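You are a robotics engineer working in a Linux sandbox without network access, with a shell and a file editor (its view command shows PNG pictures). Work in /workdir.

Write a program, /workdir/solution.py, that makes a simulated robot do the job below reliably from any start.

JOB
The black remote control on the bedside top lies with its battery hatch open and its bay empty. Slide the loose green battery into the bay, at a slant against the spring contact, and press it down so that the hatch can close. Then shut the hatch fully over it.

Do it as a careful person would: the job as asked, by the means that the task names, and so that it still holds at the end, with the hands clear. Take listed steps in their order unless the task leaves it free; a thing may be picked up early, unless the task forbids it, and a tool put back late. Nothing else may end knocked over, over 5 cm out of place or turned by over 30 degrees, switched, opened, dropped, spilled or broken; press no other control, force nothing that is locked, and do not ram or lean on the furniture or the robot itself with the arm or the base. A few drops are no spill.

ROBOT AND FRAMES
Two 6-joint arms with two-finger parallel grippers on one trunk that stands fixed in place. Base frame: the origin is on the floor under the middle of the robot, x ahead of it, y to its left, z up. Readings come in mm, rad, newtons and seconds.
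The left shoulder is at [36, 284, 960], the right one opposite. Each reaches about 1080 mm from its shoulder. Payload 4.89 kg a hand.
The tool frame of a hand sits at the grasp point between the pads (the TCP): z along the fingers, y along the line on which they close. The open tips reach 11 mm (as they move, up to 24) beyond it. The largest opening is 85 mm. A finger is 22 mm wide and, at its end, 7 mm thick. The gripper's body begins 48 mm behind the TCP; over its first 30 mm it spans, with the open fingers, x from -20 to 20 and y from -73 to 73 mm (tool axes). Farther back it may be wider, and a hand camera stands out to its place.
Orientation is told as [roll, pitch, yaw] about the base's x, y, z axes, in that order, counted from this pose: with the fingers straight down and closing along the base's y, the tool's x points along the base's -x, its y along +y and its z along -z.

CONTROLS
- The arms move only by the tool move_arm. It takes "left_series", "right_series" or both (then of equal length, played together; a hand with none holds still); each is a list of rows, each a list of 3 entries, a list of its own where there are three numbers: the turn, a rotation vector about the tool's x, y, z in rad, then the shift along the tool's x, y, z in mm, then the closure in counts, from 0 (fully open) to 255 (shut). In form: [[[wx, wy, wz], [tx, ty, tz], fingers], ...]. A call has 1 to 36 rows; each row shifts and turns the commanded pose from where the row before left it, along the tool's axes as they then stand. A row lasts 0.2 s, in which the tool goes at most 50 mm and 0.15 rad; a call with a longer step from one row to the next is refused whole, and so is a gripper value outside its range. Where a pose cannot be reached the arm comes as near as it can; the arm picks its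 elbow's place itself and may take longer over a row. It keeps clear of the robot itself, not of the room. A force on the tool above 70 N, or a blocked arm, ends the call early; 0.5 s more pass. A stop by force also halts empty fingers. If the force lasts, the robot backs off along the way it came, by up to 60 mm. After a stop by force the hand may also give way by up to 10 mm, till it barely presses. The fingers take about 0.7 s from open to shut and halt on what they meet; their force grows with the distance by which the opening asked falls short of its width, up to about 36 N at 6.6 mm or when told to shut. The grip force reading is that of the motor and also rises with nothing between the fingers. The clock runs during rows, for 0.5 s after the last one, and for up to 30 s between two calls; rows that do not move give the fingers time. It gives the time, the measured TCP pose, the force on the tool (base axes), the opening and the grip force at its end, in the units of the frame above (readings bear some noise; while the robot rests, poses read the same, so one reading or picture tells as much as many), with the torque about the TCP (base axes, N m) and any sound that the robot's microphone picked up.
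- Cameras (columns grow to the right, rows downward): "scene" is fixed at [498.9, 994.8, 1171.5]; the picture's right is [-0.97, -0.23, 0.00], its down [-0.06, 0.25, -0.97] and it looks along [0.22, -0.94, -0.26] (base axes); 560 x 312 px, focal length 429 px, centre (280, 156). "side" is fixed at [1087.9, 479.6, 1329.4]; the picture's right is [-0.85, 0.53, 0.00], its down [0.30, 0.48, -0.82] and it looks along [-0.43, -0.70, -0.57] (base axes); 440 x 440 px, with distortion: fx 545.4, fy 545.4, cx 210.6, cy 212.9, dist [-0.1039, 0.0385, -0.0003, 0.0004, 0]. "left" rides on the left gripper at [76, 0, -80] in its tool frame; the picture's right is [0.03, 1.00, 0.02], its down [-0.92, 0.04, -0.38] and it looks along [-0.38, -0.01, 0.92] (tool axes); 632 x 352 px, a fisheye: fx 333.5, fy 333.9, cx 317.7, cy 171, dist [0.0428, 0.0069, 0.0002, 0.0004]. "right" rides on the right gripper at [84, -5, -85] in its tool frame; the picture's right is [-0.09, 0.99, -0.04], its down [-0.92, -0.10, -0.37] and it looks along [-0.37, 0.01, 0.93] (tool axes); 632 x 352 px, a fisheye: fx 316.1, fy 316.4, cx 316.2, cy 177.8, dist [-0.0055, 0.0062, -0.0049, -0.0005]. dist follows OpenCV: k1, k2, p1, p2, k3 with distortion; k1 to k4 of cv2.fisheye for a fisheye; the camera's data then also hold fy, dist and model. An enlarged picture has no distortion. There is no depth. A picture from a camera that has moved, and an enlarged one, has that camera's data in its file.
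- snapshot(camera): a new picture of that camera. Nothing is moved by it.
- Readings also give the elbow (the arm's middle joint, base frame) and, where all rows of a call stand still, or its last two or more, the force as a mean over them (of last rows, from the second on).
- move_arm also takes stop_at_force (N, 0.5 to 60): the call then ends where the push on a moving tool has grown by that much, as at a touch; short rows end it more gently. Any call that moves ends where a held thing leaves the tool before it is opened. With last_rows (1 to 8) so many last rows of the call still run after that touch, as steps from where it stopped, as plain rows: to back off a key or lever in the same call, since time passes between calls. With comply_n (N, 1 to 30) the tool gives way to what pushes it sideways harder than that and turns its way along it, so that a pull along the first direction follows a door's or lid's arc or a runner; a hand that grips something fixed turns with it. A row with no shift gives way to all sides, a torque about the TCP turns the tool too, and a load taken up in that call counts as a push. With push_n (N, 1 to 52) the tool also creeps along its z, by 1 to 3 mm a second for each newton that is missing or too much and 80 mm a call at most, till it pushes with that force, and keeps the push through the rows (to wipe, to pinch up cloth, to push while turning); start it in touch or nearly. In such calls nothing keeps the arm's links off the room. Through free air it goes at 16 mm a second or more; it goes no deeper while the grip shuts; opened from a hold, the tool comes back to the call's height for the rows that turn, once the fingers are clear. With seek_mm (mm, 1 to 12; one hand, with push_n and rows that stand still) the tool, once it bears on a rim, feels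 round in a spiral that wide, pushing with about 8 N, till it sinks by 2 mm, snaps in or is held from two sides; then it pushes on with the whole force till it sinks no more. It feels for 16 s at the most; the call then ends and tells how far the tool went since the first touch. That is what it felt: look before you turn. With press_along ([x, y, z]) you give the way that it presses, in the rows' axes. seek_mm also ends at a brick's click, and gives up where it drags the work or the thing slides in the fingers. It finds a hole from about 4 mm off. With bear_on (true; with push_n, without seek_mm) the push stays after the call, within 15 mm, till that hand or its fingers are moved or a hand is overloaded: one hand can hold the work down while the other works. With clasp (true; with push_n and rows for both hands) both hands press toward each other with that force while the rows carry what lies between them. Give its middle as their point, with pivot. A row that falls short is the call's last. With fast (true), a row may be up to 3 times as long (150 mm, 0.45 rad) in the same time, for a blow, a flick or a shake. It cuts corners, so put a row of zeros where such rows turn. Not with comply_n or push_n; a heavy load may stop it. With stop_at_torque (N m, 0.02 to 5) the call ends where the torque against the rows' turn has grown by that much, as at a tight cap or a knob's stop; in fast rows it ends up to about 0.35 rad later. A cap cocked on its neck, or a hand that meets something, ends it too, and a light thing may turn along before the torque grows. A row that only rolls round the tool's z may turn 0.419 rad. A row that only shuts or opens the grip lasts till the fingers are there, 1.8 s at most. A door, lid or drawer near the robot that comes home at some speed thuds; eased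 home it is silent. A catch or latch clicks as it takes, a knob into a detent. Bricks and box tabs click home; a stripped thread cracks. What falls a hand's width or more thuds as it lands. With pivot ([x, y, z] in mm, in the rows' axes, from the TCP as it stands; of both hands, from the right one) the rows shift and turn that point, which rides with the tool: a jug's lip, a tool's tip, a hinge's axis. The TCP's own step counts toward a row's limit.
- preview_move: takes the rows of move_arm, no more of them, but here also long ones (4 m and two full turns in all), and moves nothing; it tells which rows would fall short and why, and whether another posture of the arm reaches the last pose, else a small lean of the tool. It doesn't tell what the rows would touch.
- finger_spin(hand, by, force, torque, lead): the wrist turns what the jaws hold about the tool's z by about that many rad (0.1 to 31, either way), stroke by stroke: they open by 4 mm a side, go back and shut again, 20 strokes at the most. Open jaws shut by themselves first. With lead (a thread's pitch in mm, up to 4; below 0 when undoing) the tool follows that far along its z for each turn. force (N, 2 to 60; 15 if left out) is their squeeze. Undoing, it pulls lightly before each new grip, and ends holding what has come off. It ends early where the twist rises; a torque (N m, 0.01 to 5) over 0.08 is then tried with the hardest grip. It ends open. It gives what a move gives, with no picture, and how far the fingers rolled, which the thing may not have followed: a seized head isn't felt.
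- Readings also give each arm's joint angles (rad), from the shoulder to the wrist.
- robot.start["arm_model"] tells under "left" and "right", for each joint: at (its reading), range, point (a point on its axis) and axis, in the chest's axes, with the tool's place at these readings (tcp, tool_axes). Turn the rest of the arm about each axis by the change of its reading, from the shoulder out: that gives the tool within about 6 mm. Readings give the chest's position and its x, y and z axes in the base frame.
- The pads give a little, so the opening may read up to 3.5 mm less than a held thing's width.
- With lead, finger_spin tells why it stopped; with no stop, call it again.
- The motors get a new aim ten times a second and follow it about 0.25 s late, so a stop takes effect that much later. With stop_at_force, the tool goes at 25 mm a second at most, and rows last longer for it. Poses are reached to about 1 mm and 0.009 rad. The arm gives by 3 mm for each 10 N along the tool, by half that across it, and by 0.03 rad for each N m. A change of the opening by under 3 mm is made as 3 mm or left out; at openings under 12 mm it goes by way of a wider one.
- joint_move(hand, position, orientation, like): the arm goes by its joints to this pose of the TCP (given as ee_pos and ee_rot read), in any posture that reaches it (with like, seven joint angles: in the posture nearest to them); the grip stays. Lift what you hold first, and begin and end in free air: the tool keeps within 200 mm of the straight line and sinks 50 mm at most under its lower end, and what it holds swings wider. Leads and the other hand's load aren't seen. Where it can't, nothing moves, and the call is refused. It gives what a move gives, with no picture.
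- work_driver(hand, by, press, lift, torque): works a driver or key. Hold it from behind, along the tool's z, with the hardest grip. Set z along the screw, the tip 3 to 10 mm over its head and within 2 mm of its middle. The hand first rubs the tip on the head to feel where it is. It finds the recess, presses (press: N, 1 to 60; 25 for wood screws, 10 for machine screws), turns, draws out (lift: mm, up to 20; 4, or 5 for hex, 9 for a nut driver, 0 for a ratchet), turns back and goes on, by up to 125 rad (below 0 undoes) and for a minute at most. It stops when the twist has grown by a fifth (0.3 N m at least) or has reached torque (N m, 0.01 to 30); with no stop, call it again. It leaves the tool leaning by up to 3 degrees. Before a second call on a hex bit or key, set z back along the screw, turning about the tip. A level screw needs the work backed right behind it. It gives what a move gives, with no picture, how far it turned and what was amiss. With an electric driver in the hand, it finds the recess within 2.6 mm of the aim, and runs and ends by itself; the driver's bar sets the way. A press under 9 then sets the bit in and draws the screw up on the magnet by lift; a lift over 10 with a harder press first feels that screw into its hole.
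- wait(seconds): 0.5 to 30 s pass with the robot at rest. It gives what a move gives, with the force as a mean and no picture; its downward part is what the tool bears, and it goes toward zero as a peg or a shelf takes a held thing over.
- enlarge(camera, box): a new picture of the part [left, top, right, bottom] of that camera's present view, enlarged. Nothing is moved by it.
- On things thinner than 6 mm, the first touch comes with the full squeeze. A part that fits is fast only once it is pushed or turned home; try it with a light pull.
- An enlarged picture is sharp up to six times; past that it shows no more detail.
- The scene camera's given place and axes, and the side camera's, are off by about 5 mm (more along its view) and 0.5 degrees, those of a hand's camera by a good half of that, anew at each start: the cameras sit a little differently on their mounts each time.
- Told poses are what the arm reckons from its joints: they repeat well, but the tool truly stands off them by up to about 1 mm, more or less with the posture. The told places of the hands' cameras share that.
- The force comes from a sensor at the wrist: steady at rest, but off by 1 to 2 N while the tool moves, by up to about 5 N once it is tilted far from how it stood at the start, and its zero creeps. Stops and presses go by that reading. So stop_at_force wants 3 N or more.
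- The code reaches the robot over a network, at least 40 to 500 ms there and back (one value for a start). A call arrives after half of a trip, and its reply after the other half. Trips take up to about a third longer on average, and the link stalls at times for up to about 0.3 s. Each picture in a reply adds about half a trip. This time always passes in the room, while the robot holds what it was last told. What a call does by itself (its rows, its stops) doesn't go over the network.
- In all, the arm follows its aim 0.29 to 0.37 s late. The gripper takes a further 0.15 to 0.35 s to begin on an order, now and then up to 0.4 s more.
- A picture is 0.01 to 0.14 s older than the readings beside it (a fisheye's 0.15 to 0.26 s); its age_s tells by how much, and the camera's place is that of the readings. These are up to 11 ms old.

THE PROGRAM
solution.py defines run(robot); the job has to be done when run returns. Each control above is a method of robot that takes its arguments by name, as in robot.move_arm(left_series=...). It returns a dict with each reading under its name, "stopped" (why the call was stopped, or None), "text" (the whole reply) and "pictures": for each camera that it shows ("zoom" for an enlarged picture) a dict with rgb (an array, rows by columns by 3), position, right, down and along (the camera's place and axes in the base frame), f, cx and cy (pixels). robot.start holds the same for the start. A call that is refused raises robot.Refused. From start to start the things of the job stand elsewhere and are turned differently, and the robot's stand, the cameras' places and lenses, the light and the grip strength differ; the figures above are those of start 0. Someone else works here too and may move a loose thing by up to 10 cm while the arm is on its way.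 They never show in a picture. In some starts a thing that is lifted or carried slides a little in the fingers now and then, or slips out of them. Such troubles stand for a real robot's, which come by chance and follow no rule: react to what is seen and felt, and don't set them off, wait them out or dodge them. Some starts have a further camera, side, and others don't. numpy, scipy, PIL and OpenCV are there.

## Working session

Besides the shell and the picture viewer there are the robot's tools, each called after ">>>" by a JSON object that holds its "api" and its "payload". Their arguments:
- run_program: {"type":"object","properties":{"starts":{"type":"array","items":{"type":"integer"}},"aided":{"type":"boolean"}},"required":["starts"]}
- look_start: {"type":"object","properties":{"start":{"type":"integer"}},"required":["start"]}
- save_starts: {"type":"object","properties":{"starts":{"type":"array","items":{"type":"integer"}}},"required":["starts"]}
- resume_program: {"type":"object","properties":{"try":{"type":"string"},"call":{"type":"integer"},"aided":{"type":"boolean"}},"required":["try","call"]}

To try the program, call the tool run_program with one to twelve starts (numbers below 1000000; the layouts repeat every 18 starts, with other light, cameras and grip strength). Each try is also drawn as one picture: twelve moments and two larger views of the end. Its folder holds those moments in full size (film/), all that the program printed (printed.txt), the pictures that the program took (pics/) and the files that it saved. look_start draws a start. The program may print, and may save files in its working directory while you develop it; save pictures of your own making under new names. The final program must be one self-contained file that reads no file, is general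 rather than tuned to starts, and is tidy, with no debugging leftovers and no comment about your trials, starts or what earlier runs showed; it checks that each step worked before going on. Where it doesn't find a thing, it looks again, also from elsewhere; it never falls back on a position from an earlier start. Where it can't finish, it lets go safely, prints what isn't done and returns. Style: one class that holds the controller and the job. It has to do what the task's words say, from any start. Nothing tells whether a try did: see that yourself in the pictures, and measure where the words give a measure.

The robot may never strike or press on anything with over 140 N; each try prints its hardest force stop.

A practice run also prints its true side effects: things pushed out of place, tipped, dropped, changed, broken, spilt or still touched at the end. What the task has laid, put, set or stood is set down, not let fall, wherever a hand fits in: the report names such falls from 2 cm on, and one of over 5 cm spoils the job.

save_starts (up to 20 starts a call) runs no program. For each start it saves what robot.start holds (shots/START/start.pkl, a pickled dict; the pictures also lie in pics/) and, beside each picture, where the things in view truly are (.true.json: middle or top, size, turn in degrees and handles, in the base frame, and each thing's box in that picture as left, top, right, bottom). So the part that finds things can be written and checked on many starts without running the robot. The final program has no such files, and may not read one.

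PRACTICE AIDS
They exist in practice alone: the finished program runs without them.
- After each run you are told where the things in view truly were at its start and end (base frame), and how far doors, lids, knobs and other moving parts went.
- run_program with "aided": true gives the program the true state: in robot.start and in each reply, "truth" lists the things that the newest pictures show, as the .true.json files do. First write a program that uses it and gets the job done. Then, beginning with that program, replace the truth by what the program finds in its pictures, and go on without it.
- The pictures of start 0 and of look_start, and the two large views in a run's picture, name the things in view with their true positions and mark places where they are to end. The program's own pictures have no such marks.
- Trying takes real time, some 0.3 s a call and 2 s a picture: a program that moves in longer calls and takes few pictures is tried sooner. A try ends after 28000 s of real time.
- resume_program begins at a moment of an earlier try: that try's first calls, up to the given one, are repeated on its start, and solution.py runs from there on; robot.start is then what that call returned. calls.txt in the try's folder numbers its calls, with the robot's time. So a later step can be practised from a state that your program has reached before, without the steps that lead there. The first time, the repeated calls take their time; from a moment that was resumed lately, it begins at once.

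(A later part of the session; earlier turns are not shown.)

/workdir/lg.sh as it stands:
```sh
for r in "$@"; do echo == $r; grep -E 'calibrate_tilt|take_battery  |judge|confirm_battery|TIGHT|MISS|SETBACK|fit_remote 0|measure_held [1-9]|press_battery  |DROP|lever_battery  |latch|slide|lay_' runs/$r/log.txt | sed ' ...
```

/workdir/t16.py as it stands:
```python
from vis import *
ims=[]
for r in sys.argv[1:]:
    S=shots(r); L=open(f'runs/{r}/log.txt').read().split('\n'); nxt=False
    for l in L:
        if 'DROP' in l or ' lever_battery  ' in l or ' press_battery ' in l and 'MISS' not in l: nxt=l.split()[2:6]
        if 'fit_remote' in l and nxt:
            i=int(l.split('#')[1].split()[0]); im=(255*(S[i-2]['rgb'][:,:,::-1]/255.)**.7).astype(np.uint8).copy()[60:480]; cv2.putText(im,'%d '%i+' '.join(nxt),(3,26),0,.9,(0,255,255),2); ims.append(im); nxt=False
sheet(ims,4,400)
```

>>> {"api": "resume_program", "payload": {"try": "028_start14", "call": 29}}

```text
start 14: the program ran to its end; ended at 248 s after 68 calls; force stops 0; side effects: none; picture: runs/031_start14/film.png
truly, at the start (base frame, mm): rechargeable battery middle [783.0, 207.0, 647.0], turned -124.0 degrees; remote control battery bay top [871.0, 97.0, 643.0], turned 11.0 degrees; remote control battery hatch middle [864.0, 132.0, 695.0], turned to 104.8 degrees (shut 0.0, open 110.0); narrow wardrobe door middle [741.0, -339.0, 1084.0], turned to 0.0 degrees (shut 0.0, open 88.0); remote control power key middle [857.0, 170.0, 663.0], slid to -0.0 (shut 0.0, open 2.0); remote control minus key middle [851.0, 143.0, 663.0], slid to -0.0 (shut 0.0, open 2.0); remote control plus key middle [872.0, 147.0, 663.0], slid to -0.0 (shut 0.0, open 2.0); remote control middle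 [863.0, 140.0, 651.0], turned 11.0 degrees
truly, at the end (base frame, mm): rechargeable battery middle [876.0, 108.0, 655.0], turned 161.0 degrees; remote control battery bay top [874.0, 107.0, 643.0], turned 21.0 degrees; remote control battery hatch middle [861.0, 140.0, 695.0], turned to 104.8 degrees (shut 0.0, open 110.0); remote control power key middle [847.0, 176.0, 663.0], slid to -0.0 (shut 0.0, open 2.0); remote control plus key middle [866.0, 156.0, 663.0], slid to -0.0 (shut 0.0, open 2.0); remote control minus key middle [846.0, 149.0, 663.0], slid to -0.0 (shut 0.0, open 2.0); remote control middle [858.0, 148.0, 651.0], turned 21.0 degrees; remote control spring contact middle [864.0, 132.0, 651.0], slid to 1.8 (shut 0.0, open 3.0); narrow wardrobe door middle [741.0, -339.0, 1084.0], turned to 0.0 degrees (shut 0.0, open 88.0); soap dispenser pump middle [1044.0, 58.0, 790.0], slid to -0.0 (shut 0.0, open 12.0); soap dispenser middle [1042.0, 67.0, 705.0], turned 101.0 degrees; right bedside drawer middle [869.0, 69.0, 535.0], slid to 0.0 (shut 0.0, open 273.0)
truly, parts that move: remote control battery hatch turns from 0 (shut) to 110 (open) degrees: 104.8 at the start, 104.8 to 104.8 on the way, 104.8 at the end; narrow wardrobe door turns from 0 (shut) to 88 (open) degrees: 0 at the start, 0 to 0 on the way, 0 at the end; remote control power key slides from 0 (shut) to 2 (open) mm: -0 at the start, -0 to -0 on the way, -0 at the end; remote control minus key slides from 0 (shut) to 2 (open) mm: -0 at the start, -0 to -0 on the way, -0 at the end; remote control plus key slides from 0 (shut) to 2 (open) mm: -0 at the start, -0 to -0 on the way, -0 at the end; soap dispenser pump slides from 0 (shut) to 12 (open) mm: -0 at the start, -0 to -0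 on the way, -0 at the end; right bedside drawer slides from 0 (shut) to 273 (open) mm: 0 at the start, 0 to 0 on the way, 0 at the end; remote control spring contact slides from 0 (shut) to 3 (open) mm: -0 at the start, -0 to 2.9 on the way, 1.8 at the end
Setback: drop
Setback: drop
SEATED
```

```bash
cd /workdir && N=50 sh lg.sh 031_start14; python t16.py 031_start14; wc -l src/*; cat build.sh
```

```text
== 031_start14
 102 #7 judge_battery 1 [783.3 207.4 647.5] -123 [ 16. 197.] [96 96 96]
 115 #8 confirm_battery [783.1 207.7 647.5] -123 [ 16. 127.] [92 92 92]
 128 #8 take_battery ('plan_grasp', (([-20.4, -0. , -6.6]), ([-1., 0., 0.]))) 
 138 #8 DROP -16 0 20 26
 175 #14 judge_battery 1 [799.9 66.7 647.7] 61 [ 2. 33.] [96 96 96]
 183 #15 confirm_battery [800.8 66.3 647.7] 61 [ 2. 108.] [92 92 92]
 195 #15 take_battery ('plan_grasp', (([-20.3, 0. , -6.8]), ([-1., 0., 0.]))) 
 202 #15 DROP 0 -2 0 26
 239 #18 lever_battery 
  128 src/10_head.py
  226 src/20_camera.py
  254 src/30_class.py
  322 src/40_seeing.py
  414 src/50_steps.py
  135 src/60_job.py
   26 src/dev_drop.py
   43 src/dev_log.py
   83 src/dev_truth.py
   35 src/x1.py
 1666 total
cd /workdir; cat src/10_head.py src/20_camera.py src/30_class.py src/40_seeing.py src/50_steps.py src/60_job.py "$@" > solution.py; python -c "import solution"
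```

```bash
cd /workdir && cat src/10_head* src/20_camera* src/30_class*
```

```text
"""Put the loose battery into the remote control and shut its hatch, with the left hand.

Lengths are in mm and angles in rad. A pose of the hand is the point between its
fingertips with the tool's axes. The remote's frame stands on the top under the middle
of the bay, with y toward the display. The battery's frame has y toward its flat end.
Sizes of things are nominal; a common scale is measured along with their places.
"""
import itertools
from types import SimpleNamespace

import cv2
import numpy as np
from scipy import ndimage
from scipy.spatial.transform import Rotation

DEG = np.pi / 180
X, Y, Z = np.eye(3)
DOWN = np.diag([-1.0, 1.0, -1.0])

# The arm and its hand.
UPPER_ARM, FOREARM, WRIST_SIDE, WRIST_LINK, HAND_LENGTH = 425, 392, 134, 100, 266
LINK_RADIUS, SPIN_LIMIT = 52, 3.05
TIP, PAD_HALF, PAD_THICK, WIDE_OPEN = 24, 11, 6.5, 85
PAD_STRIP = np.array([[11.9, 0.7, -38.3], [11.9, 5.6, -12.0]])  # light side of a shut finger
GIVE = 0.5  # mm by which the fingertips yield for each newton

# The battery and the remote.
CELL_LENGTH, CELL_RADIUS, NUB = 50.5, 7.1, 1.2
NUB_RELIEF = 0.033  # the flat end shows less than this, the plus end more
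SLEEVE_BORDERS = (19.25, 21.2, 22.9)  # green to white to green to metal, from the middle
BAY_END, DISPLAY_END, HALF_WIDTH, RIM, ROUNDING = -34.6, 122.7, 22.4, 20.9, 4.2
BAY_HALF, BAY_FLOOR, SPRING_FACE = 9.4, 3.0, 25.3
BODY = np.array([[-HALF_WIDTH, BAY_END, 0], [HALF_WIDTH, DISPLAY_END, RIM]])
DISPLAY = np.array([[-17.1, 92.1, 22.2], [17.1, 114.3, 22.2]])
KEYS, POWER_KEY = np.array([[-18, 42, 0], [18, 85, 29]]), np.array([0, 76.0, 25.0])
HINGE, HATCH = np.array([0, 27.2, 23.0]), np.array([[-19.2, -68.3, -0.5], [19.2, 0, 1.5]])
SPOTS = np.array([[0, -15, 24.0], [0, 111, 21.0]])  # for a finger, on the shut hatch and the display

# The niche, from the front right corner of the top.
TOP_DEPTH, TOP_WIDTH, SHELF_FRONT, SHELF_WIDTH = 400, 340, 160, 268
SHELF_UNDER, SHELF_OVER = 1.54, 1.59  # in heights of the top
NICHE_BORDERS = [  # two ends of a line, and the side of it on which the wood lies
    ([-3, 15, -1], [-3, 160, -1], X), ([-3, 180, -1], [-3, 325, -1], X),
    ([-20, -8, -10], [-20, -8, -120], -Y), ([-40, -41, -100], [-40, -41, 200], X + Y),
    ([401, 345, 20], [401, 345, 250], -X - Y)]
TALLEST_THING, VOXEL = 260, 8

# Poses for the first search: shift from the start, lean, azimuth of the lean and yaw (degrees).
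SEARCH_POSES = [
    ([0, 0, 70], 34, 165, -12), ([-70, 50, 100], 30, 160, -5), ([20, 100, 70], 36, 145, -25),
    ([0, 100, 110], 22, 135, -30), ([-80, 40, 110], 20, 170, 0), ([0, 0, 90], 18, 160, -10),
    ([-60, 0, 60], 46, 170, -8), ([-90, 70, 90], 46, 155, -20), ([0, 130, 60], 46, 135, -40)]

MOST_STEPS = 36

# Distances that the hand likes to keep.
ROOM_MARGINS = dict(reach=6, spin=3 * DEG, wall=16, shelf=12, things=16, wrist=14)
TOUCH_MARGINS = dict(ROOM_MARGINS, keys=4)
WORK_MARGINS = dict(TOUCH_MARGINS, hatch=4, body=1.5)
TRAVEL_MARGINS = dict(WORK_MARGINS, things=20, hatch=9, keys=8, body=7, top=10)
LEAST_SLACK = 0.15  # the share of them that it always keeps


class Setback(Exception):
    """A step did not work out."""


def turn(axis, angle):
    """Matrices that turn about an axis by one angle or by many."""
    vector = np.asarray(angle, float)[..., None] * axis
    matrix = Rotation.from_rotvec(vector.reshape(-1, 3)).as_matrix()
    return matrix.reshape(vector.shape + (3,))


def unit(v):
    return v / np.linalg.norm(v, axis=-1, keepdims=True)


def dot(a, b):
    return np.sum(a * b, axis=-1)


def apply(axes, v):
    return (axes @ np.asarray(v, float)[..., None])[..., 0]


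def vectors(x, y, z):
    return np.stack(np.broadcast_arrays(x, y, z), -1).astype(float)


def combinations(*choices):
    """One array for each list of choices, together covering all their combinations."""
    return [grid.ravel() for grid in np.meshgrid(*choices, indexing="ij")]


def box_distance(points, low, high):
    out = np.maximum(np.asarray(low) - points, points - np.asarray(high))
    return np.linalg.norm(np.maximum(out, 0), axis=-1) + np.minimum(out.max(-1), 0)


def leaning(lean, toward, yaw):
    """Axes of a downward hand, turned by yaw, whose wrist then leans toward an azimuth."""
    return turn(vectors(-np.sin(toward), np.cos(toward), 0), lean) @ turn(Z, yaw) @ DOWN


def lying_axes(direction, up=Z):
    """Axes with y along a direction, and z as near to up as it can be."""
    across = unit(np.cross(direction, up))
    return np.array([across, direction, np.cross(across, direction)]).T


def tip_retreat(opening):
    """How far the fingertips draw back as they open."""
    return 12.9 * (max(opening, 0) / WIDE_OPEN) ** 2.4


def hand_spheres(opening):
    """Rows of x, y, z and radius that cover the hand, counted from its fingertips."""
    half = opening / 2
    finger = [(x, half + y, -2, 2) for x in (-9, 0, 9) for y in (2, 4.5)]
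    finger += [(x, half + 6.5, z, 7) for x in (-4, 4) for z in (-13, -24, -34)]
    finger += [(0, half + 20, -48, 14), (0, half + 4, -56, 19), (0, half / 2 + 38, -69, 15),
               (0, 50, -89, 15), (0, 25, -79, 20), (0, 25, -104, 22)]
    body = [(0, 0, -149, 44), (0, 0, -174, 42), (-38, 0, -122, 23), (-38, 0, -136, 23),
            (86, 0, -123, 25), (55, 0, -142, 12)]
    return np.vstack([finger, np.multiply(finger, [1, -1, 1, 1]), body])


def make_view(picture, mount, tip, axes, opening):
    """A picture of the hand camera with its corrected pose, and the tones that are searched."""
    colours = np.asarray(picture["rgb"], np.float32)
    red, green, blue = cv2.split(cv2.GaussianBlur(colours, (0, 0), 0.8))
    pads, tilt = tip - TIP * axes[:, 2], turn(axes @ mount[3:], 1)
    return SimpleNamespace(
        eye=pads + tilt @ (picture["position"] + axes @ mount[:3] - pads),
        axes=tilt @ np.array([picture["right"], picture["down"], picture["along"]]).T,
        tip=tip, pads=pads, hand=axes, opening=opening,
        focal=np.array([picture["f"], picture.get("fy", picture["f"])]),
        centre=np.array([picture["cx"], picture["cy"]]) - 0.5,
        bend=[*picture["dist"][::-1], 1] if picture.get("model") == "fisheye" else None,
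        bright=np.log(green + blue + 20), black=-np.log(np.maximum(red - green, 0) + 10),
        green=np.log((green + 4) / (red + 4)), blue=np.log((blue + 4) / (green + 4)))


def project(view, points):
    local = (points - view.eye) @ view.axes
    plane, depth = local[..., :2], np.maximum(local[..., 2:], 1e-3)
    if view.bend is None:
        return view.centre + view.focal * plane / depth
    radius = np.linalg.norm(plane, axis=-1, keepdims=True) + 1e-9
    angle = np.arctan2(radius, depth)
    return view.centre + view.focal * plane * angle * np.polyval(view.bend, angle ** 2) / radius


def spots_in(view, image, size, count):
    """Directions in a wide view to the plainest bright spots of about this size in pixels."""
    spots = cv2.GaussianBlur(image, (0, 0), size / 4) - cv2.GaussianBlur(image, (0, 0), size)
    rows, columns = np.nonzero(spots == ndimage.maximum_filter(spots, 2 * size + 1))
    plainest = np.argsort(-spots[rows, columns])[:count]
    plane = (np.c_[columns, rows][plainest] - view.centre) / view.focal + 1e-9
    angles = np.linspace(0, 1.3, 200)
    angle = np.interp(np.linalg.norm(plane, axis=1), angles * np.polyval(view.bend, angles ** 2),
                      angles)
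    return np.c_[unit(plane) * np.sin(angle)[:, None], np.cos(angle)] @ view.axes.T


def sample(view, image, points):
    """The values of an image where these points show; NaN outside of it."""
    pixels = np.moveaxis(project(view, points)[..., ::-1], -1, 0)
    return ndimage.map_coordinates(image, pixels, order=1, cval=np.nan)


def behind_hand(view, points):
    spheres = hand_spheres(view.opening)
    centres = view.tip + spheres[:, :3] @ view.hand.T - view.eye
    grazing = np.sqrt(np.maximum(dot(centres, centres) - (spheres[:, 3] + 3) ** 2, 0))
    return (unit(points - view.eye) @ centres.T > grazing)[..., grazing > 60].any(-1)


def behind_box(eye, points, low, high):
    """Whether the sight line to each point meets a box before it, and whether it does at all."""
    crossings = np.array([(corner - eye) / (points - eye + 1e-9) for corner in (low, high)])
    enter, leave = crossings.min(0).max(-1), crossings.max(0).min(-1)
    return (enter < leave) & (enter < 1), enter < leave


def box_outline(eye, low, high, rounding=0.0, counts=(8, 8, 0)):
    """Points on a box's edges, their outward normals across the sight, and which are outline."""
    middle, half = np.add(low, high) / 2, np.subtract(high, low) / 2 - rounding
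    spots, along = [], []
    for axis, count in enumerate(counts):
        edges = combinations(np.linspace(-1, 1, count + 2)[1:-1], [-1, 1], [-1, 1])
        spots.append(np.roll(vectors(*edges), axis, 1))
        along += [np.eye(3)[axis]] * 4 * count
    spots, along = np.vstack(spots), np.array(along)
    points, faces = middle + half * spots, spots * (1 - along)
    normals = unit(np.cross(along, points - eye))
    normals *= np.sign(dot(normals, faces))[:, None]
    return points + rounding * normals, normals, (normals * faces >= 0).all(1)


def placed(origin, axes, parts):
    """Outlines in base coordinates, from those in a thing's own frame."""
    return [(image, origin + points @ axes.T, normals @ axes.T, seen)
            for image, points, normals, seen in parts]


def pad_outline(values, view):
    """The light sides of the fingers. The values are the place of the fingertips."""
    strip = PAD_STRIP + [0, view.opening / 2, -tip_retreat(view.opening)]
    parts = []
    for side in (-1, 1):
        points, normals, seen = box_outline((view.eye - values) @ view.hand,
                                            *np.sort(strip * [1, side, 1], 0), 0, (0, 6, 10))
        parts.append((view.bright, points, normals, seen & (points[:, 2] < strip[1, 2] - 1)))
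    return placed(values, view.hand, parts)


def niche_outline(values, view):
    """Where the wood borders on the pale drawer, wardrobe door and wall.

    The values are the place of the top's front right corner, its yaw and its scale.
    """
    axes = values[4] * turn(Z, values[3])
    eye = (view.eye - values[:3]) @ axes / values[4] ** 2
    parts = []
    for first, last, to_wood in NICHE_BORDERS:
        points = np.linspace(first, last, 12)
        normals = unit(np.cross(points[-1] - points[0], points - eye))
        parts.append((2 * view.green, points, normals * np.sign(normals @ to_wood)[:, None],
                      ~behind_hand(view, values[:3] + points @ axes.T)))
    return placed(values[:3], axes, parts)


def remote_outline(values, view):
    """The display, the body and the hatch of a remote, as far as they show.

    The values are its place, its yaw, its scale and the angle of its hatch.
    """
    axes, swing = values[4] * turn(Z, values[3]), turn(X, -values[5])
    eye = (view.eye - values[:3]) @ axes / values[4] ** 2
    hatch_eye = (eye - HINGE) @ swing
    display = box_outline(eye, *DISPLAY, 0, (12, 12, 0))
    body = box_outline(eye, *BODY, ROUNDING, (8, 24, 2))
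    points, normals, seen = box_outline(hatch_eye, *HATCH, 0, (10, 12, 0))
    points, normals = HINGE + points @ swing.T, normals @ swing.T
    seen &= ~behind_box(eye, points + normals, *BODY)[1]
    display[2][:] &= ~behind_box(hatch_eye, (display[0] - HINGE) @ swing, *HATCH)[0]
    body[2][:] &= ~behind_box(hatch_eye, (body[0] + body[1] - HINGE) @ swing, *HATCH)[1]
    parts = placed(values[:3], axes, [(view.bright, *display), (view.black, *body),
                                      (view.black, points, normals, seen)])
    return [(*part[:3], part[3] & ~behind_hand(view, part[1])) for part in parts]


def tilted_remote_outline(values, view):
    """The same for a camera that is turned about the pads by the last three values."""
    tilt = turn(view.hand @ values[6:], 1)
    return [(image, view.pads + (points - view.pads) @ tilt, normals, seen)
            for image, points, normals, seen in remote_outline(values, view)]


def battery_outline(values, view):
    """The sides of a battery's green sleeve, and the borders of the bands at its ends.

    The values are its middle, its yaw, its scale and its pitch.
    """
    axes = values[4] * turn(Z, values[3]) @ turn(X, values[5])
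    eye = (view.eye - values[:3]) @ axes / values[4] ** 2
    facing = unit(eye * [1, 0, 1])
    graze = np.arccos(min(CELL_RADIUS / np.hypot(eye[0], eye[2]), 1))
    angle, y = combinations([-graze, graze], np.linspace(-17, 17, 12))
    normals = apply(turn(Y, angle), facing)
    parts = [(view.green, CELL_RADIUS * normals + np.outer(y, Y), normals, np.ones(len(y), bool))]
    angle, border = combinations(np.linspace(-55, 55, 8) * DEG, [0] if view.bend else [0, 1, 2])
    radial = apply(turn(Y, angle), facing)
    for side in (-1, 1):
        y = NUB / 2 + side * np.take(SLEEVE_BORDERS, border)
        points = CELL_RADIUS * radial + np.outer(y, Y)
        normals = unit(np.cross(np.cross(radial, Y), points - eye))
        normals *= (side * (-1) ** border * np.sign(normals[:, 1]))[:, None]
        parts.append((view.green, points, normals, np.ones(len(y), bool)))
    return placed(values[:3], axes, parts)


def contrast(outline, values, shifts, views, width):
    """How plainly each part of an outline stands out, up to 1, for each shift of it."""
    totals, counts = 0, 0
    for view in views:
        steps = []
        for image, points, normals, seen in outline(values, view):
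            pairs = points[seen] + np.multiply.outer([-width, width], normals[seen])
            inner, outer = sample(view, image, pairs[:, None] + shifts[:, None])
            steps.append(np.clip((inner - outer) / 0.5, -1, 1))
        totals += np.array([np.nansum(step, 1) for step in steps])
        counts += np.array([np.isfinite(step).sum(1) + 5 for step in steps])
    return (totals / counts).T


def search(outline, guesses, shifts, views, width):
    """The contrast and the values of the plainest outline among all guesses and shifts."""
    scores = np.array([contrast(outline, guess, shifts, views, width).mean(1) for guess in guesses])
    guess, shift = np.unravel_index(scores.argmax(), scores.shape)
    return scores.max(), np.r_[guesses[guess][:3] + shifts[shift], guesses[guess][3:]]


def varied(values, index, choices):
    """Copies of the values, with each choice in turn for one of them."""
    return [np.r_[values[:index], choice, values[index + 1:]] for choice in choices]


def grid(x, y, z, step):
    """Shifts of up to these amounts either way."""
    return vectors(*combinations(*[np.arange(-(r // step), r // step + 1) * step for r in (x, y, z)]))


def fit(outline, guess, spread, views, reaches):
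    """Move an outline onto the edges in the views, which are sought within narrowing reaches.

    Returns the values, and for each part the share of its points that lie on an edge.
    """
    values, spread = np.array(guess, float), np.array(spread, float)
< truncated lines 322-326 >
...r reach in reaches:
        found = []
        for view in views:
            for index, (image, points, normals, seen) in enumerate(outline(values, view)):
                pixel = np.linalg.norm(points.mean(0) - view.eye) / view.focal[0]
                offsets = np.linspace(-1, 1, 41) * (reach + 3 * pixel)
                tones = sample(view, image, points[:, None] + offsets[:, None] * normals[:, None])
                drop = -6 * ndimage.gaussian_filter1d(tones, 2, order=1, mode="nearest")
                drop = np.nan_to_num(drop * (1 - 0.4 * np.linspace(-1, 1, 41) ** 2))
                seen = seen & np.isfinite(tones).all(1)
                found.append(np.c_[normals, offsets[drop.argmax(1)], seen,
                                   seen & (drop.max(1) > 0.12), np.tile([pixel, index], (len(seen), 1))])
        found = np.vstack(found)
        normals, (offset, seen, sharp, pixel, part) = found[:, :3], found[:, 3:].T
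        now = places(values)
        slopes = np.array([dot(places(values + 1e-4 * step) - now, normals) / 1e-4
                           for step in np.diag(spread)]).T
        slopes[sharp == 0] = 0
        tolerance = 0.1 + 0.5 * pixel + 0.12 * reach
        change = np.zeros(len(values))
        for ease in (8, 4, 2, 1, 1):
            weight = sharp / ((ease * tolerance) ** 2 + (offset - slopes @ change) ** 2)
            change = np.linalg.solve(slopes.T * weight @ slopes + 4 * np.eye(len(values)),
                                     slopes.T * weight @ offset - 4 * (values - guess) / spread)
        values += change * spread
    good = sharp * (np.abs(offset - slopes @ change) < 0.5 + pixel)
    return values, np.bincount(part.astype(int), good) / (np.bincount(part.astype(int), seen) + 2)


class BatteryJob:
    """The controller of the left arm and the steps of the job."""

    def __init__(self, robot):
        self.robot = robot
        self.reading = robot.start
        self.arm_base = np.add(robot.start["chest position"],
                               robot.start["arm_model"]["left"]["point"][0])
        self.aim_tip, self.aim_axes = self.home = self.tip, self.axes
        self.opening = WIDE_OPEN
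        self.clicked = False
        self.random = np.random.default_rng(0)
        self.mount = np.zeros(6)  # shift and tilt of the hand camera from its told pose
        self.lens = self.view_of(robot.start["pictures"]["left"])
        self.remote = None  # x, y, height of the top, yaw, scale, angle of the hatch
        self.first_spots = None  # where the remote lay before the work
        self.niche = None  # corner and axes of the top
        self.things = None  # distance to the other things, on a grid in the niche
        self.cell = None  # middle and direction of the battery where it lies
        self.held = None  # the same in the hand's axes, while it is held
        self.reliefs = None  # of its flat end and its plus end
        self.overview = []  # wide views in which the battery has not been sought yet
        self.touched = False  # whether the hand may have moved the remote since it was measured
        self.doubted = False  # whether the last glance at the remote led to measuring it anew
        self.levered = self.seated = self.shut = False
        self.presses = self.folds = 0

    # ---- Readings and plain moves ----

    @property
    def axes(self):
        return Rotation.from_euler("xyz", self.reading["left_ee_rot"]).as_matrix() @ DOWN

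    @property
    def tip(self):
        return self.reading["left_ee_pos"] + TIP * self.axes[:, 2]

    @property
    def force(self):
        return np.array(self.reading["left_ft_force"])

    @property
    def scale(self):
        return self.remote[4]

    @property
    def remote_axes(self):
        return turn(Z, self.remote[3])

    def on_remote(self, points):
        """Base coordinates of nominal points of the remote."""
        return self.remote[:3] + self.scale * apply(self.remote_axes, points)

    def in_remote(self, points):
        return (points - self.remote[:3]) @ self.remote_axes / self.scale

    def in_niche(self, points):
        return (points - self.niche[0]) @ self.niche[1]

    def follow(self, tips, axes, step=18.0, touch=None, rest=2):
        """Go straight from pose to pose. With a touch force, tell whether it was met."""
        counts = int(round(np.clip(255 - 3 * self.opening, 0, 255)))
        start, now = self.aim_tip, self.aim_axes
        tcp = start - TIP * now[:, 2]
        rows = []
        for tip, goal in zip(tips, axes):
            spin = Rotation.from_matrix(now.T @ goal).as_rotvec()
            shift = tip - TIP * goal[:, 2] - tcp
            count = int(max(np.linalg.norm(shift) / step, np.linalg.norm(spin) / 0.145)) + 1
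            for _ in range(count):
                rows.append([(spin / count).tolist(), (shift @ now / count).tolist(), counts])
                now = now @ turn(spin, 1 / count)
            tcp = tcp + shift
        rows += [[[0, 0, 0], [0, 0, 0], counts]] * rest
        options = {"stop_at_force": touch} if touch else {}
        for first in range(0, len(rows), 36):
            self.reading = self.robot.move_arm(left_series=rows[first:first + 36], **options)
            self.clicked |= "click" in self.reading["text"]
            stopped = self.reading["stopped"]
            if stopped and touch and "as was asked" in stopped:
                way = unit(tips[-1] - start)
                self.aim_tip = start + way * dot(way, self.tip - start)
                return True
            if stopped:
                self.aim_tip, self.aim_axes = self.tip, self.axes
                raise Setback(stopped)
        self.aim_tip, self.aim_axes = np.array(tips[-1]), np.array(axes[-1])
        return False

    def move(self, tip, **options):
        return self.follow([tip], [self.aim_axes], **options)

    def shift(self, by, **options):
        return self.move(self.aim_tip + by, **options)

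    def set_fingers(self, opening):
        if opening != self.opening:
            self.opening = opening
            self.move(self.aim_tip, rest=0)

    def resting_force(self):
        self.reading = self.robot.wait(seconds=0.5)
        return self.force

    # ---- Reach and clearance ----

    def wrist(self, tips, pointing):
        """The wrist's middle from the arm's base, the arm's heading and left, the link's axis."""
        middle = tips - HAND_LENGTH * pointing - self.arm_base
        angle = (np.arctan2(middle[..., 1], middle[..., 0])
                 + np.arcsin(np.minimum(WRIST_SIDE / np.linalg.norm(middle[..., :2], axis=-1), 1)))
        heading = vectors(np.cos(angle), np.sin(angle), 0)
        left = np.cross(Z, heading)
        return middle, heading, left, unit(np.cross(pointing, left))

    def spin(self, tips, axes):
        """Angle of the last joint at these poses."""
        link = self.wrist(tips, axes[..., 2])[3]
        return np.arctan2(dot(axes[..., 0], np.cross(axes[..., 2], link)),
                          -dot(axes[..., 0], link))

    def links(self, tips, axes):
        """Points along the wrist and forearm at these poses, and the reach left over."""
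        pointing = axes[..., 2]
        middle, heading, left, link = self.wrist(tips, pointing)
        bend = middle - WRIST_LINK * link
        end = bend + WRIST_SIDE * left
        span = np.linalg.norm(end, axis=-1)
        spread = (UPPER_ARM ** 2 + span ** 2 - FOREARM ** 2) / (2 * UPPER_ARM * span)
        rise = (np.arcsin(end[..., 2] / span) + np.arccos(np.clip(spread, -1, 1)))[..., None]
        elbow = UPPER_ARM * (np.cos(rise) * heading + np.sin(rise) * Z)
        points = [middle + d * pointing for d in (-15, 20, 60)]
        points += [middle - d * link for d in (50, 110)] + [bend + d * left for d in (45, 90, 140)]
        points += [end + part * (elbow - end) for part in (0.12, 0.25, 0.4, 0.6)]
        return self.arm_base + np.stack(points, -2), UPPER_ARM + FOREARM - span

    def clearances(self, tips, axes, opening, hatch=None):
        """Least distances of the hand, what it holds and the arm to all that is around."""
        spheres = hand_spheres(opening)
        if self.held is not None and hatch is None:
            along = self.held[0] + np.outer([-20, 0, 20], self.held[1]) * self.scale
            spheres = np.vstack([spheres, np.c_[along, np.full(3, CELL_RADIUS + 1)]])
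        links, reach = self.links(tips, axes)
        points = np.concatenate(
            [tips[..., None, :] + spheres[:, :3] @ np.swapaxes(axes, -1, -2), links], -2)
        radii = np.r_[spheres[:, 3], np.full(links.shape[-2], LINK_RADIUS)]
        top, scale = self.remote[2], self.scale
        local = self.in_remote(points)
        angle = self.remote[5] if hatch is None else hatch
        other_hand = np.array(self.reading["right_ee_pos"])
        distances = {
            "top": points[..., 2] - top,
            "wrist": np.where(radii > 10, points[..., 2] - top, np.inf),
            "body": scale * box_distance(local, *BODY),
            "hatch": scale * box_distance((local - HINGE) @ turn(X, -angle), *HATCH),
            "keys": scale * box_distance(local, *KEYS),
            "wall": box_distance(points, other_hand - [300, 200, 30], other_hand + [60, 80, 400]),
        }
        if self.niche is not None:
            inside = self.in_niche(points)
            distances["wall"] = np.minimum.reduce([
                distances["wall"], TOP_DEPTH * scale - inside[..., 0],
                box_distance(inside, [-45, -900, -900], [900, 0, 2000])])
            distances["shelf"] = box_distance(
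                inside, [SHELF_FRONT * scale, 0, (SHELF_UNDER - 1) * top],
                [900, SHELF_WIDTH * scale, (SHELF_OVER - 1) * top])
            distances["things"] = self.distance_to_things(points)
        found = {name: (d - radii).min(-1) for name, d in distances.items()}
        return dict(found, reach=reach, spin=SPIN_LIMIT - np.abs(self.spin(tips, axes)))

    def slack(self, tips, axes, opening, margins, hatch=None):
        """The share of its margins that each pose keeps: 1 is enough, 0 a collision."""
        axes = np.broadcast_to(axes, tips.shape + (3,))
        found = self.clearances(tips, axes, opening, hatch)
        return np.min([found[name] / margins[name] for name in margins if name in found], 0)

    @staticmethod
    def best(slack, cost, purpose):
        """Index of the cheapest choice, where lack of room costs dearly."""
        index = np.argmin(cost + 300 * np.maximum(1 - slack, 0) + 1e4 * (slack < LEAST_SLACK))
        if slack[index] < LEAST_SLACK:
            raise Setback(f"there is no room to {purpose}")
        return index

    def path_poses(self, places):
        """Poses from rows of: fingertips, level part of the pointing direction, last joint."""
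        tips, level, spin = places[..., :3], places[..., 3:5], places[..., 5:]
        upright = np.sqrt(np.maximum(1 - dot(level, level), 0.05))
        pointing = unit(vectors(level[..., 0], level[..., 1], -upright))
        link = self.wrist(tips, pointing)[3]
        across = np.sin(spin) * np.cross(pointing, link) - np.cos(spin) * link
        return tips, np.stack([across, np.cross(pointing, across), pointing], -1)

    def travel(self, tip, axes, exact=True):
        """Go to a pose through free air, by way of two points found by random search."""
        ends = np.array([np.r_[p, a[:2, 2], self.spin(p, a)]
                         for p, a in ((self.aim_tip, self.aim_axes), (tip, axes))])
        weights = np.array([1, 1, 1, 170, 170, 50])
        opening = self.reading["left_grip_width"]
        at_ends = self.slack(*self.path_poses(ends), opening, TRAVEL_MARGINS)
        parts = np.linspace(0, 1, 20)[:, None]
        routes = np.linspace(ends[0], ends[1], 4)[None]
        for attempt in range(12):
            places = routes[:, :-1, None] + parts * np.diff(routes, axis=1)[:, :, None]
            slack = self.slack(*self.path_poses(places), opening, TRAVEL_MARGINS)
            from_ends = np.linalg.norm((places[..., None, :] - ends) * weights, axis=-1)
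            lack = np.maximum(np.minimum((at_ends + from_ends / 120).min(-1), 1) - 0.08 - slack, 0)
            cost = (np.linalg.norm(np.diff(routes, axis=1) * weights, axis=-1).sum(1)
                    + 3000 * lack.max((1, 2)) + 1500 * np.maximum(1 - slack, 0).mean((1, 2)))
            if self.held is not None:
                cost += 3 * routes[..., 2].max(1) + 3 * routes[..., 2].mean(1)
            index = np.argmin(cost)
            route, kept, free = routes[index], slack[index].min(), not lack[index].any()
            if free and attempt not in (1, 2, 3):
                break
            routes = np.repeat(route[None], 60, 0)
            spread = self.random.uniform(4, 25 if free else 80, (59, 1, 1))
            routes[1:, 1:3] += spread * self.random.normal(size=(59, 2, 6)) / weights
            routes[30:, 1:3] = ends + spread[29:] * (
                self.random.normal(size=(30, 1, 6)) + [-0.7, 0.3, 0.7, 0.3, 0, 0]) / weights
        if kept < min(at_ends.min() - 0.15, 0.3):
            raise Setback("there is no free way for the hand")
        places = []
        for a, b in zip(route, route[1:]):
            count = max(np.linalg.norm((b - a)[:3]) / 15, np.linalg.norm((b - a)[3:]) / 0.11)
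            places.extend(np.linspace(a, b, int(count) + 2)[1:])
        self.follow(*self.path_poses(np.array(places)))
        self.aim_tip, self.aim_axes = self.tip, self.axes
        miss = max(np.linalg.norm(self.tip - tip), 80 * np.abs(self.axes - axes).max())
        self.miss = miss
        if exact and miss > 4:
            raise Setback("the hand fell short of its aim")
        if exact and miss > 0.5:
            self.follow([tip], [axes])

    def look_from(self, target, direction, distance, yaw, angles=(12, 22)):
        """Bring the camera to look at a target from about this direction, at about this yaw."""
        lean, toward, yaws, away, angle = combinations(
            np.arange(0, 51, 10) * DEG, np.arange(45, 271, 22.5) * DEG,
            yaw + np.arange(-60, 61, 20) * DEG, distance * np.array([1, 1.2, 1.5]),
            np.array(angles) * DEG)
        axes = leaning(lean, toward, yaws)
        sight = apply(axes, vectors(-np.sin(angle), 0, np.cos(angle)))
        tips = target - away[:, None] * sight - apply(axes, [80, 0, -82 - TIP])
        cost = (np.arccos(np.clip(-sight @ unit(direction), -1, 1)) + 0.3 * np.abs(yaws - yaw)
                + 0.1 * lean) / DEG + 40 * away / distance
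        if self.things is not None:
            line = target - (away[:, None] * np.linspace(0.1, 1, 12))[..., None] * sight[:, None]
            free = self.distance_to_things(line).min(1)
            cost += 2 * np.maximum(30 - free, 0)
        slack = self.slack(tips, axes, self.reading["left_grip_width"], TRAVEL_MARGINS) / 1.5
        index = self.best(slack, cost, "look at the work")
        self.travel(tips[index], axes[index], exact=False)
```

```bash
cd /workdir && cat src/60_job*
```

```text
    # ---- The job ----

    def find_remote(self):
        """Look ahead from poses near the start until the remote shows."""
        calibrated = self.calibrate_camera()
        views = []
        for shift, *angles in SEARCH_POSES:
            self.follow([self.home[0] + shift], [leaning(*np.radians(angles))])
            calibrated = calibrated or self.calibrate_camera()
            views.append(self.wide_view())
            if len(views) >= 3 and self.spot_remote(views[-3:]):
                return views[-3:]
        raise Setback("the remote is nowhere to be seen")

    def look_over(self, azimuth, elevation, distance):
        """A wide view of the top from a direction given in degrees."""
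        corner, axes = self.niche
        direction = axes @ turn(Z, azimuth * DEG) @ turn(Y, -elevation * DEG) @ X
        self.look_from(corner + axes @ [140, 180, 40], direction, distance, (azimuth - 180) * DEG,
                       (20, 27))
        return self.wide_view()

    def survey(self):
        """Find the remote, the niche around it and the things that stand there."""
        views = self.find_remote()
        self.niche = self.remote[:3] - [220, 40, 0], np.eye(3)  # as near to the hand as it can be
        found = False
        for azimuth, elevation in ((170, 34), (150, 48), (130, 30), (110, 48), (90, 32), (150, 72)):
            views.append(self.look_over(azimuth, elevation, 400))
            found = found or self.fit_niche(views[-4:])
        if not self.fit_niche(views[3:]) and not found:
            raise Setback("the edges of the bedside top are not to be seen")
        self.map_things(views)
        self.overview = [views[3], views[4], views[6], views[8]]
        self.calibrate_tilt(views + self.measure_remote())

    def find_battery(self):
        for attempt, steepness in enumerate((1, 0.7, 1.5, 1)):
            views = self.overview or [self.look_over(azimuth, 62 - 9 * attempt, 340)
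                                      for azimuth in (165, 105)]
            self.overview = []
            poses = self.spot_battery(views)[:attempt + 1]
            if any(self.measure_battery(pose, steepness) for pose in poses):
                return
        raise Setback("the battery is not to be seen")

    def load_battery(self):
        """Bring the battery into the bay, or first to where that becomes possible."""
        self.find_battery()
        drawn = np.linalg.norm(self.first_spots - self.on_remote(SPOTS), axis=1).max()
        way = self.plan_draw() if drawn < 15 else 0
        if way:
            self.draw_remote(way)
            self.measure_remote()
        direct, anyhow = self.plan_grasp()[3], self.plan_any_grasp()[3]
        if max(direct, anyhow) < LEAST_SLACK and drawn + way < 100 and self.can_draw_remote(30):
            self.draw_remote(30)
        elif direct < max(0.6 * min(self.room_to_insert(), anyhow, 1), LEAST_SLACK):
            self.take_battery(self.plan_any_grasp)
            self.lay_battery_down()
        else:
            self.take_battery(self.plan_grasp)
            self.insert_battery()

    def take_next_step(self):
        """Look at the remote and do what is due. Tell whether nothing was left to do."""
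        views = self.measure_remote()
        hatch = self.remote[5] / DEG
        self.seated = self.display_on(views) or self.presses >= 3 or (self.seated and hatch < 80)
        self.shut = self.seated and hatch < (2.2 if self.clicked else 1)
        if not self.seated and not self.battery_in_bay(views):
            self.levered, self.presses = False, 0
            self.load_battery()
        elif not self.seated and not self.levered:
            self.levered = True
            self.lever_battery()
        elif not self.seated:
            self.levered = False
            self.press_battery()
            self.presses += 1
        elif hatch > 70 and self.folds < 3:
            self.folds += 1
            self.fold_hatch()
        elif hatch > 16:
            self.swing_hatch()
        elif not self.shut:
            self.latch_hatch()
        else:
            return self.put_remote_back()
        return False

    def come_clear(self):
        """After a setback, set down what is held and draw the hand back from the work."""
        if self.held is not None and self.reading["left_grip_width"] > CELL_RADIUS:
            self.lay_battery_down()
        self.held = None
        if self.remote is not None and self.tip[2] < self.remote[2] + 90:
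            self.shift(12 * Z - 14 * self.axes[:, 2], step=5)

    def attempt(self, step):
        """The result of a step, or None after a setback."""
        try:
            return step()
        except (Setback, self.robot.Refused) as trouble:
            print("Setback:", trouble)
            return None

    def work(self):
        self.survey()
        for _ in range(MOST_STEPS):
            done = self.attempt(self.take_next_step)
            if done:
                return True
            if done is None:
                self.attempt(self.come_clear)
        return False

    def withdraw(self):
        if self.niche is not None:
            self.travel(*self.home, exact=False)

    def run(self):
        if self.attempt(self.work):
            print("Done: the battery is in its bay and the hatch is shut.")
        elif self.shut:
            print("Not done: the hatch is shut, but the remote is not back in its place.")
        elif self.seated:
            print("Not done: the battery is in its bay, but the hatch is not shut.")
        else:
            print("Not done: the battery is not seated in its bay, and the hatch is not shut.")
        self.attempt(self.withdraw)


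def run(robot):
    BatteryJob(robot).run()
```

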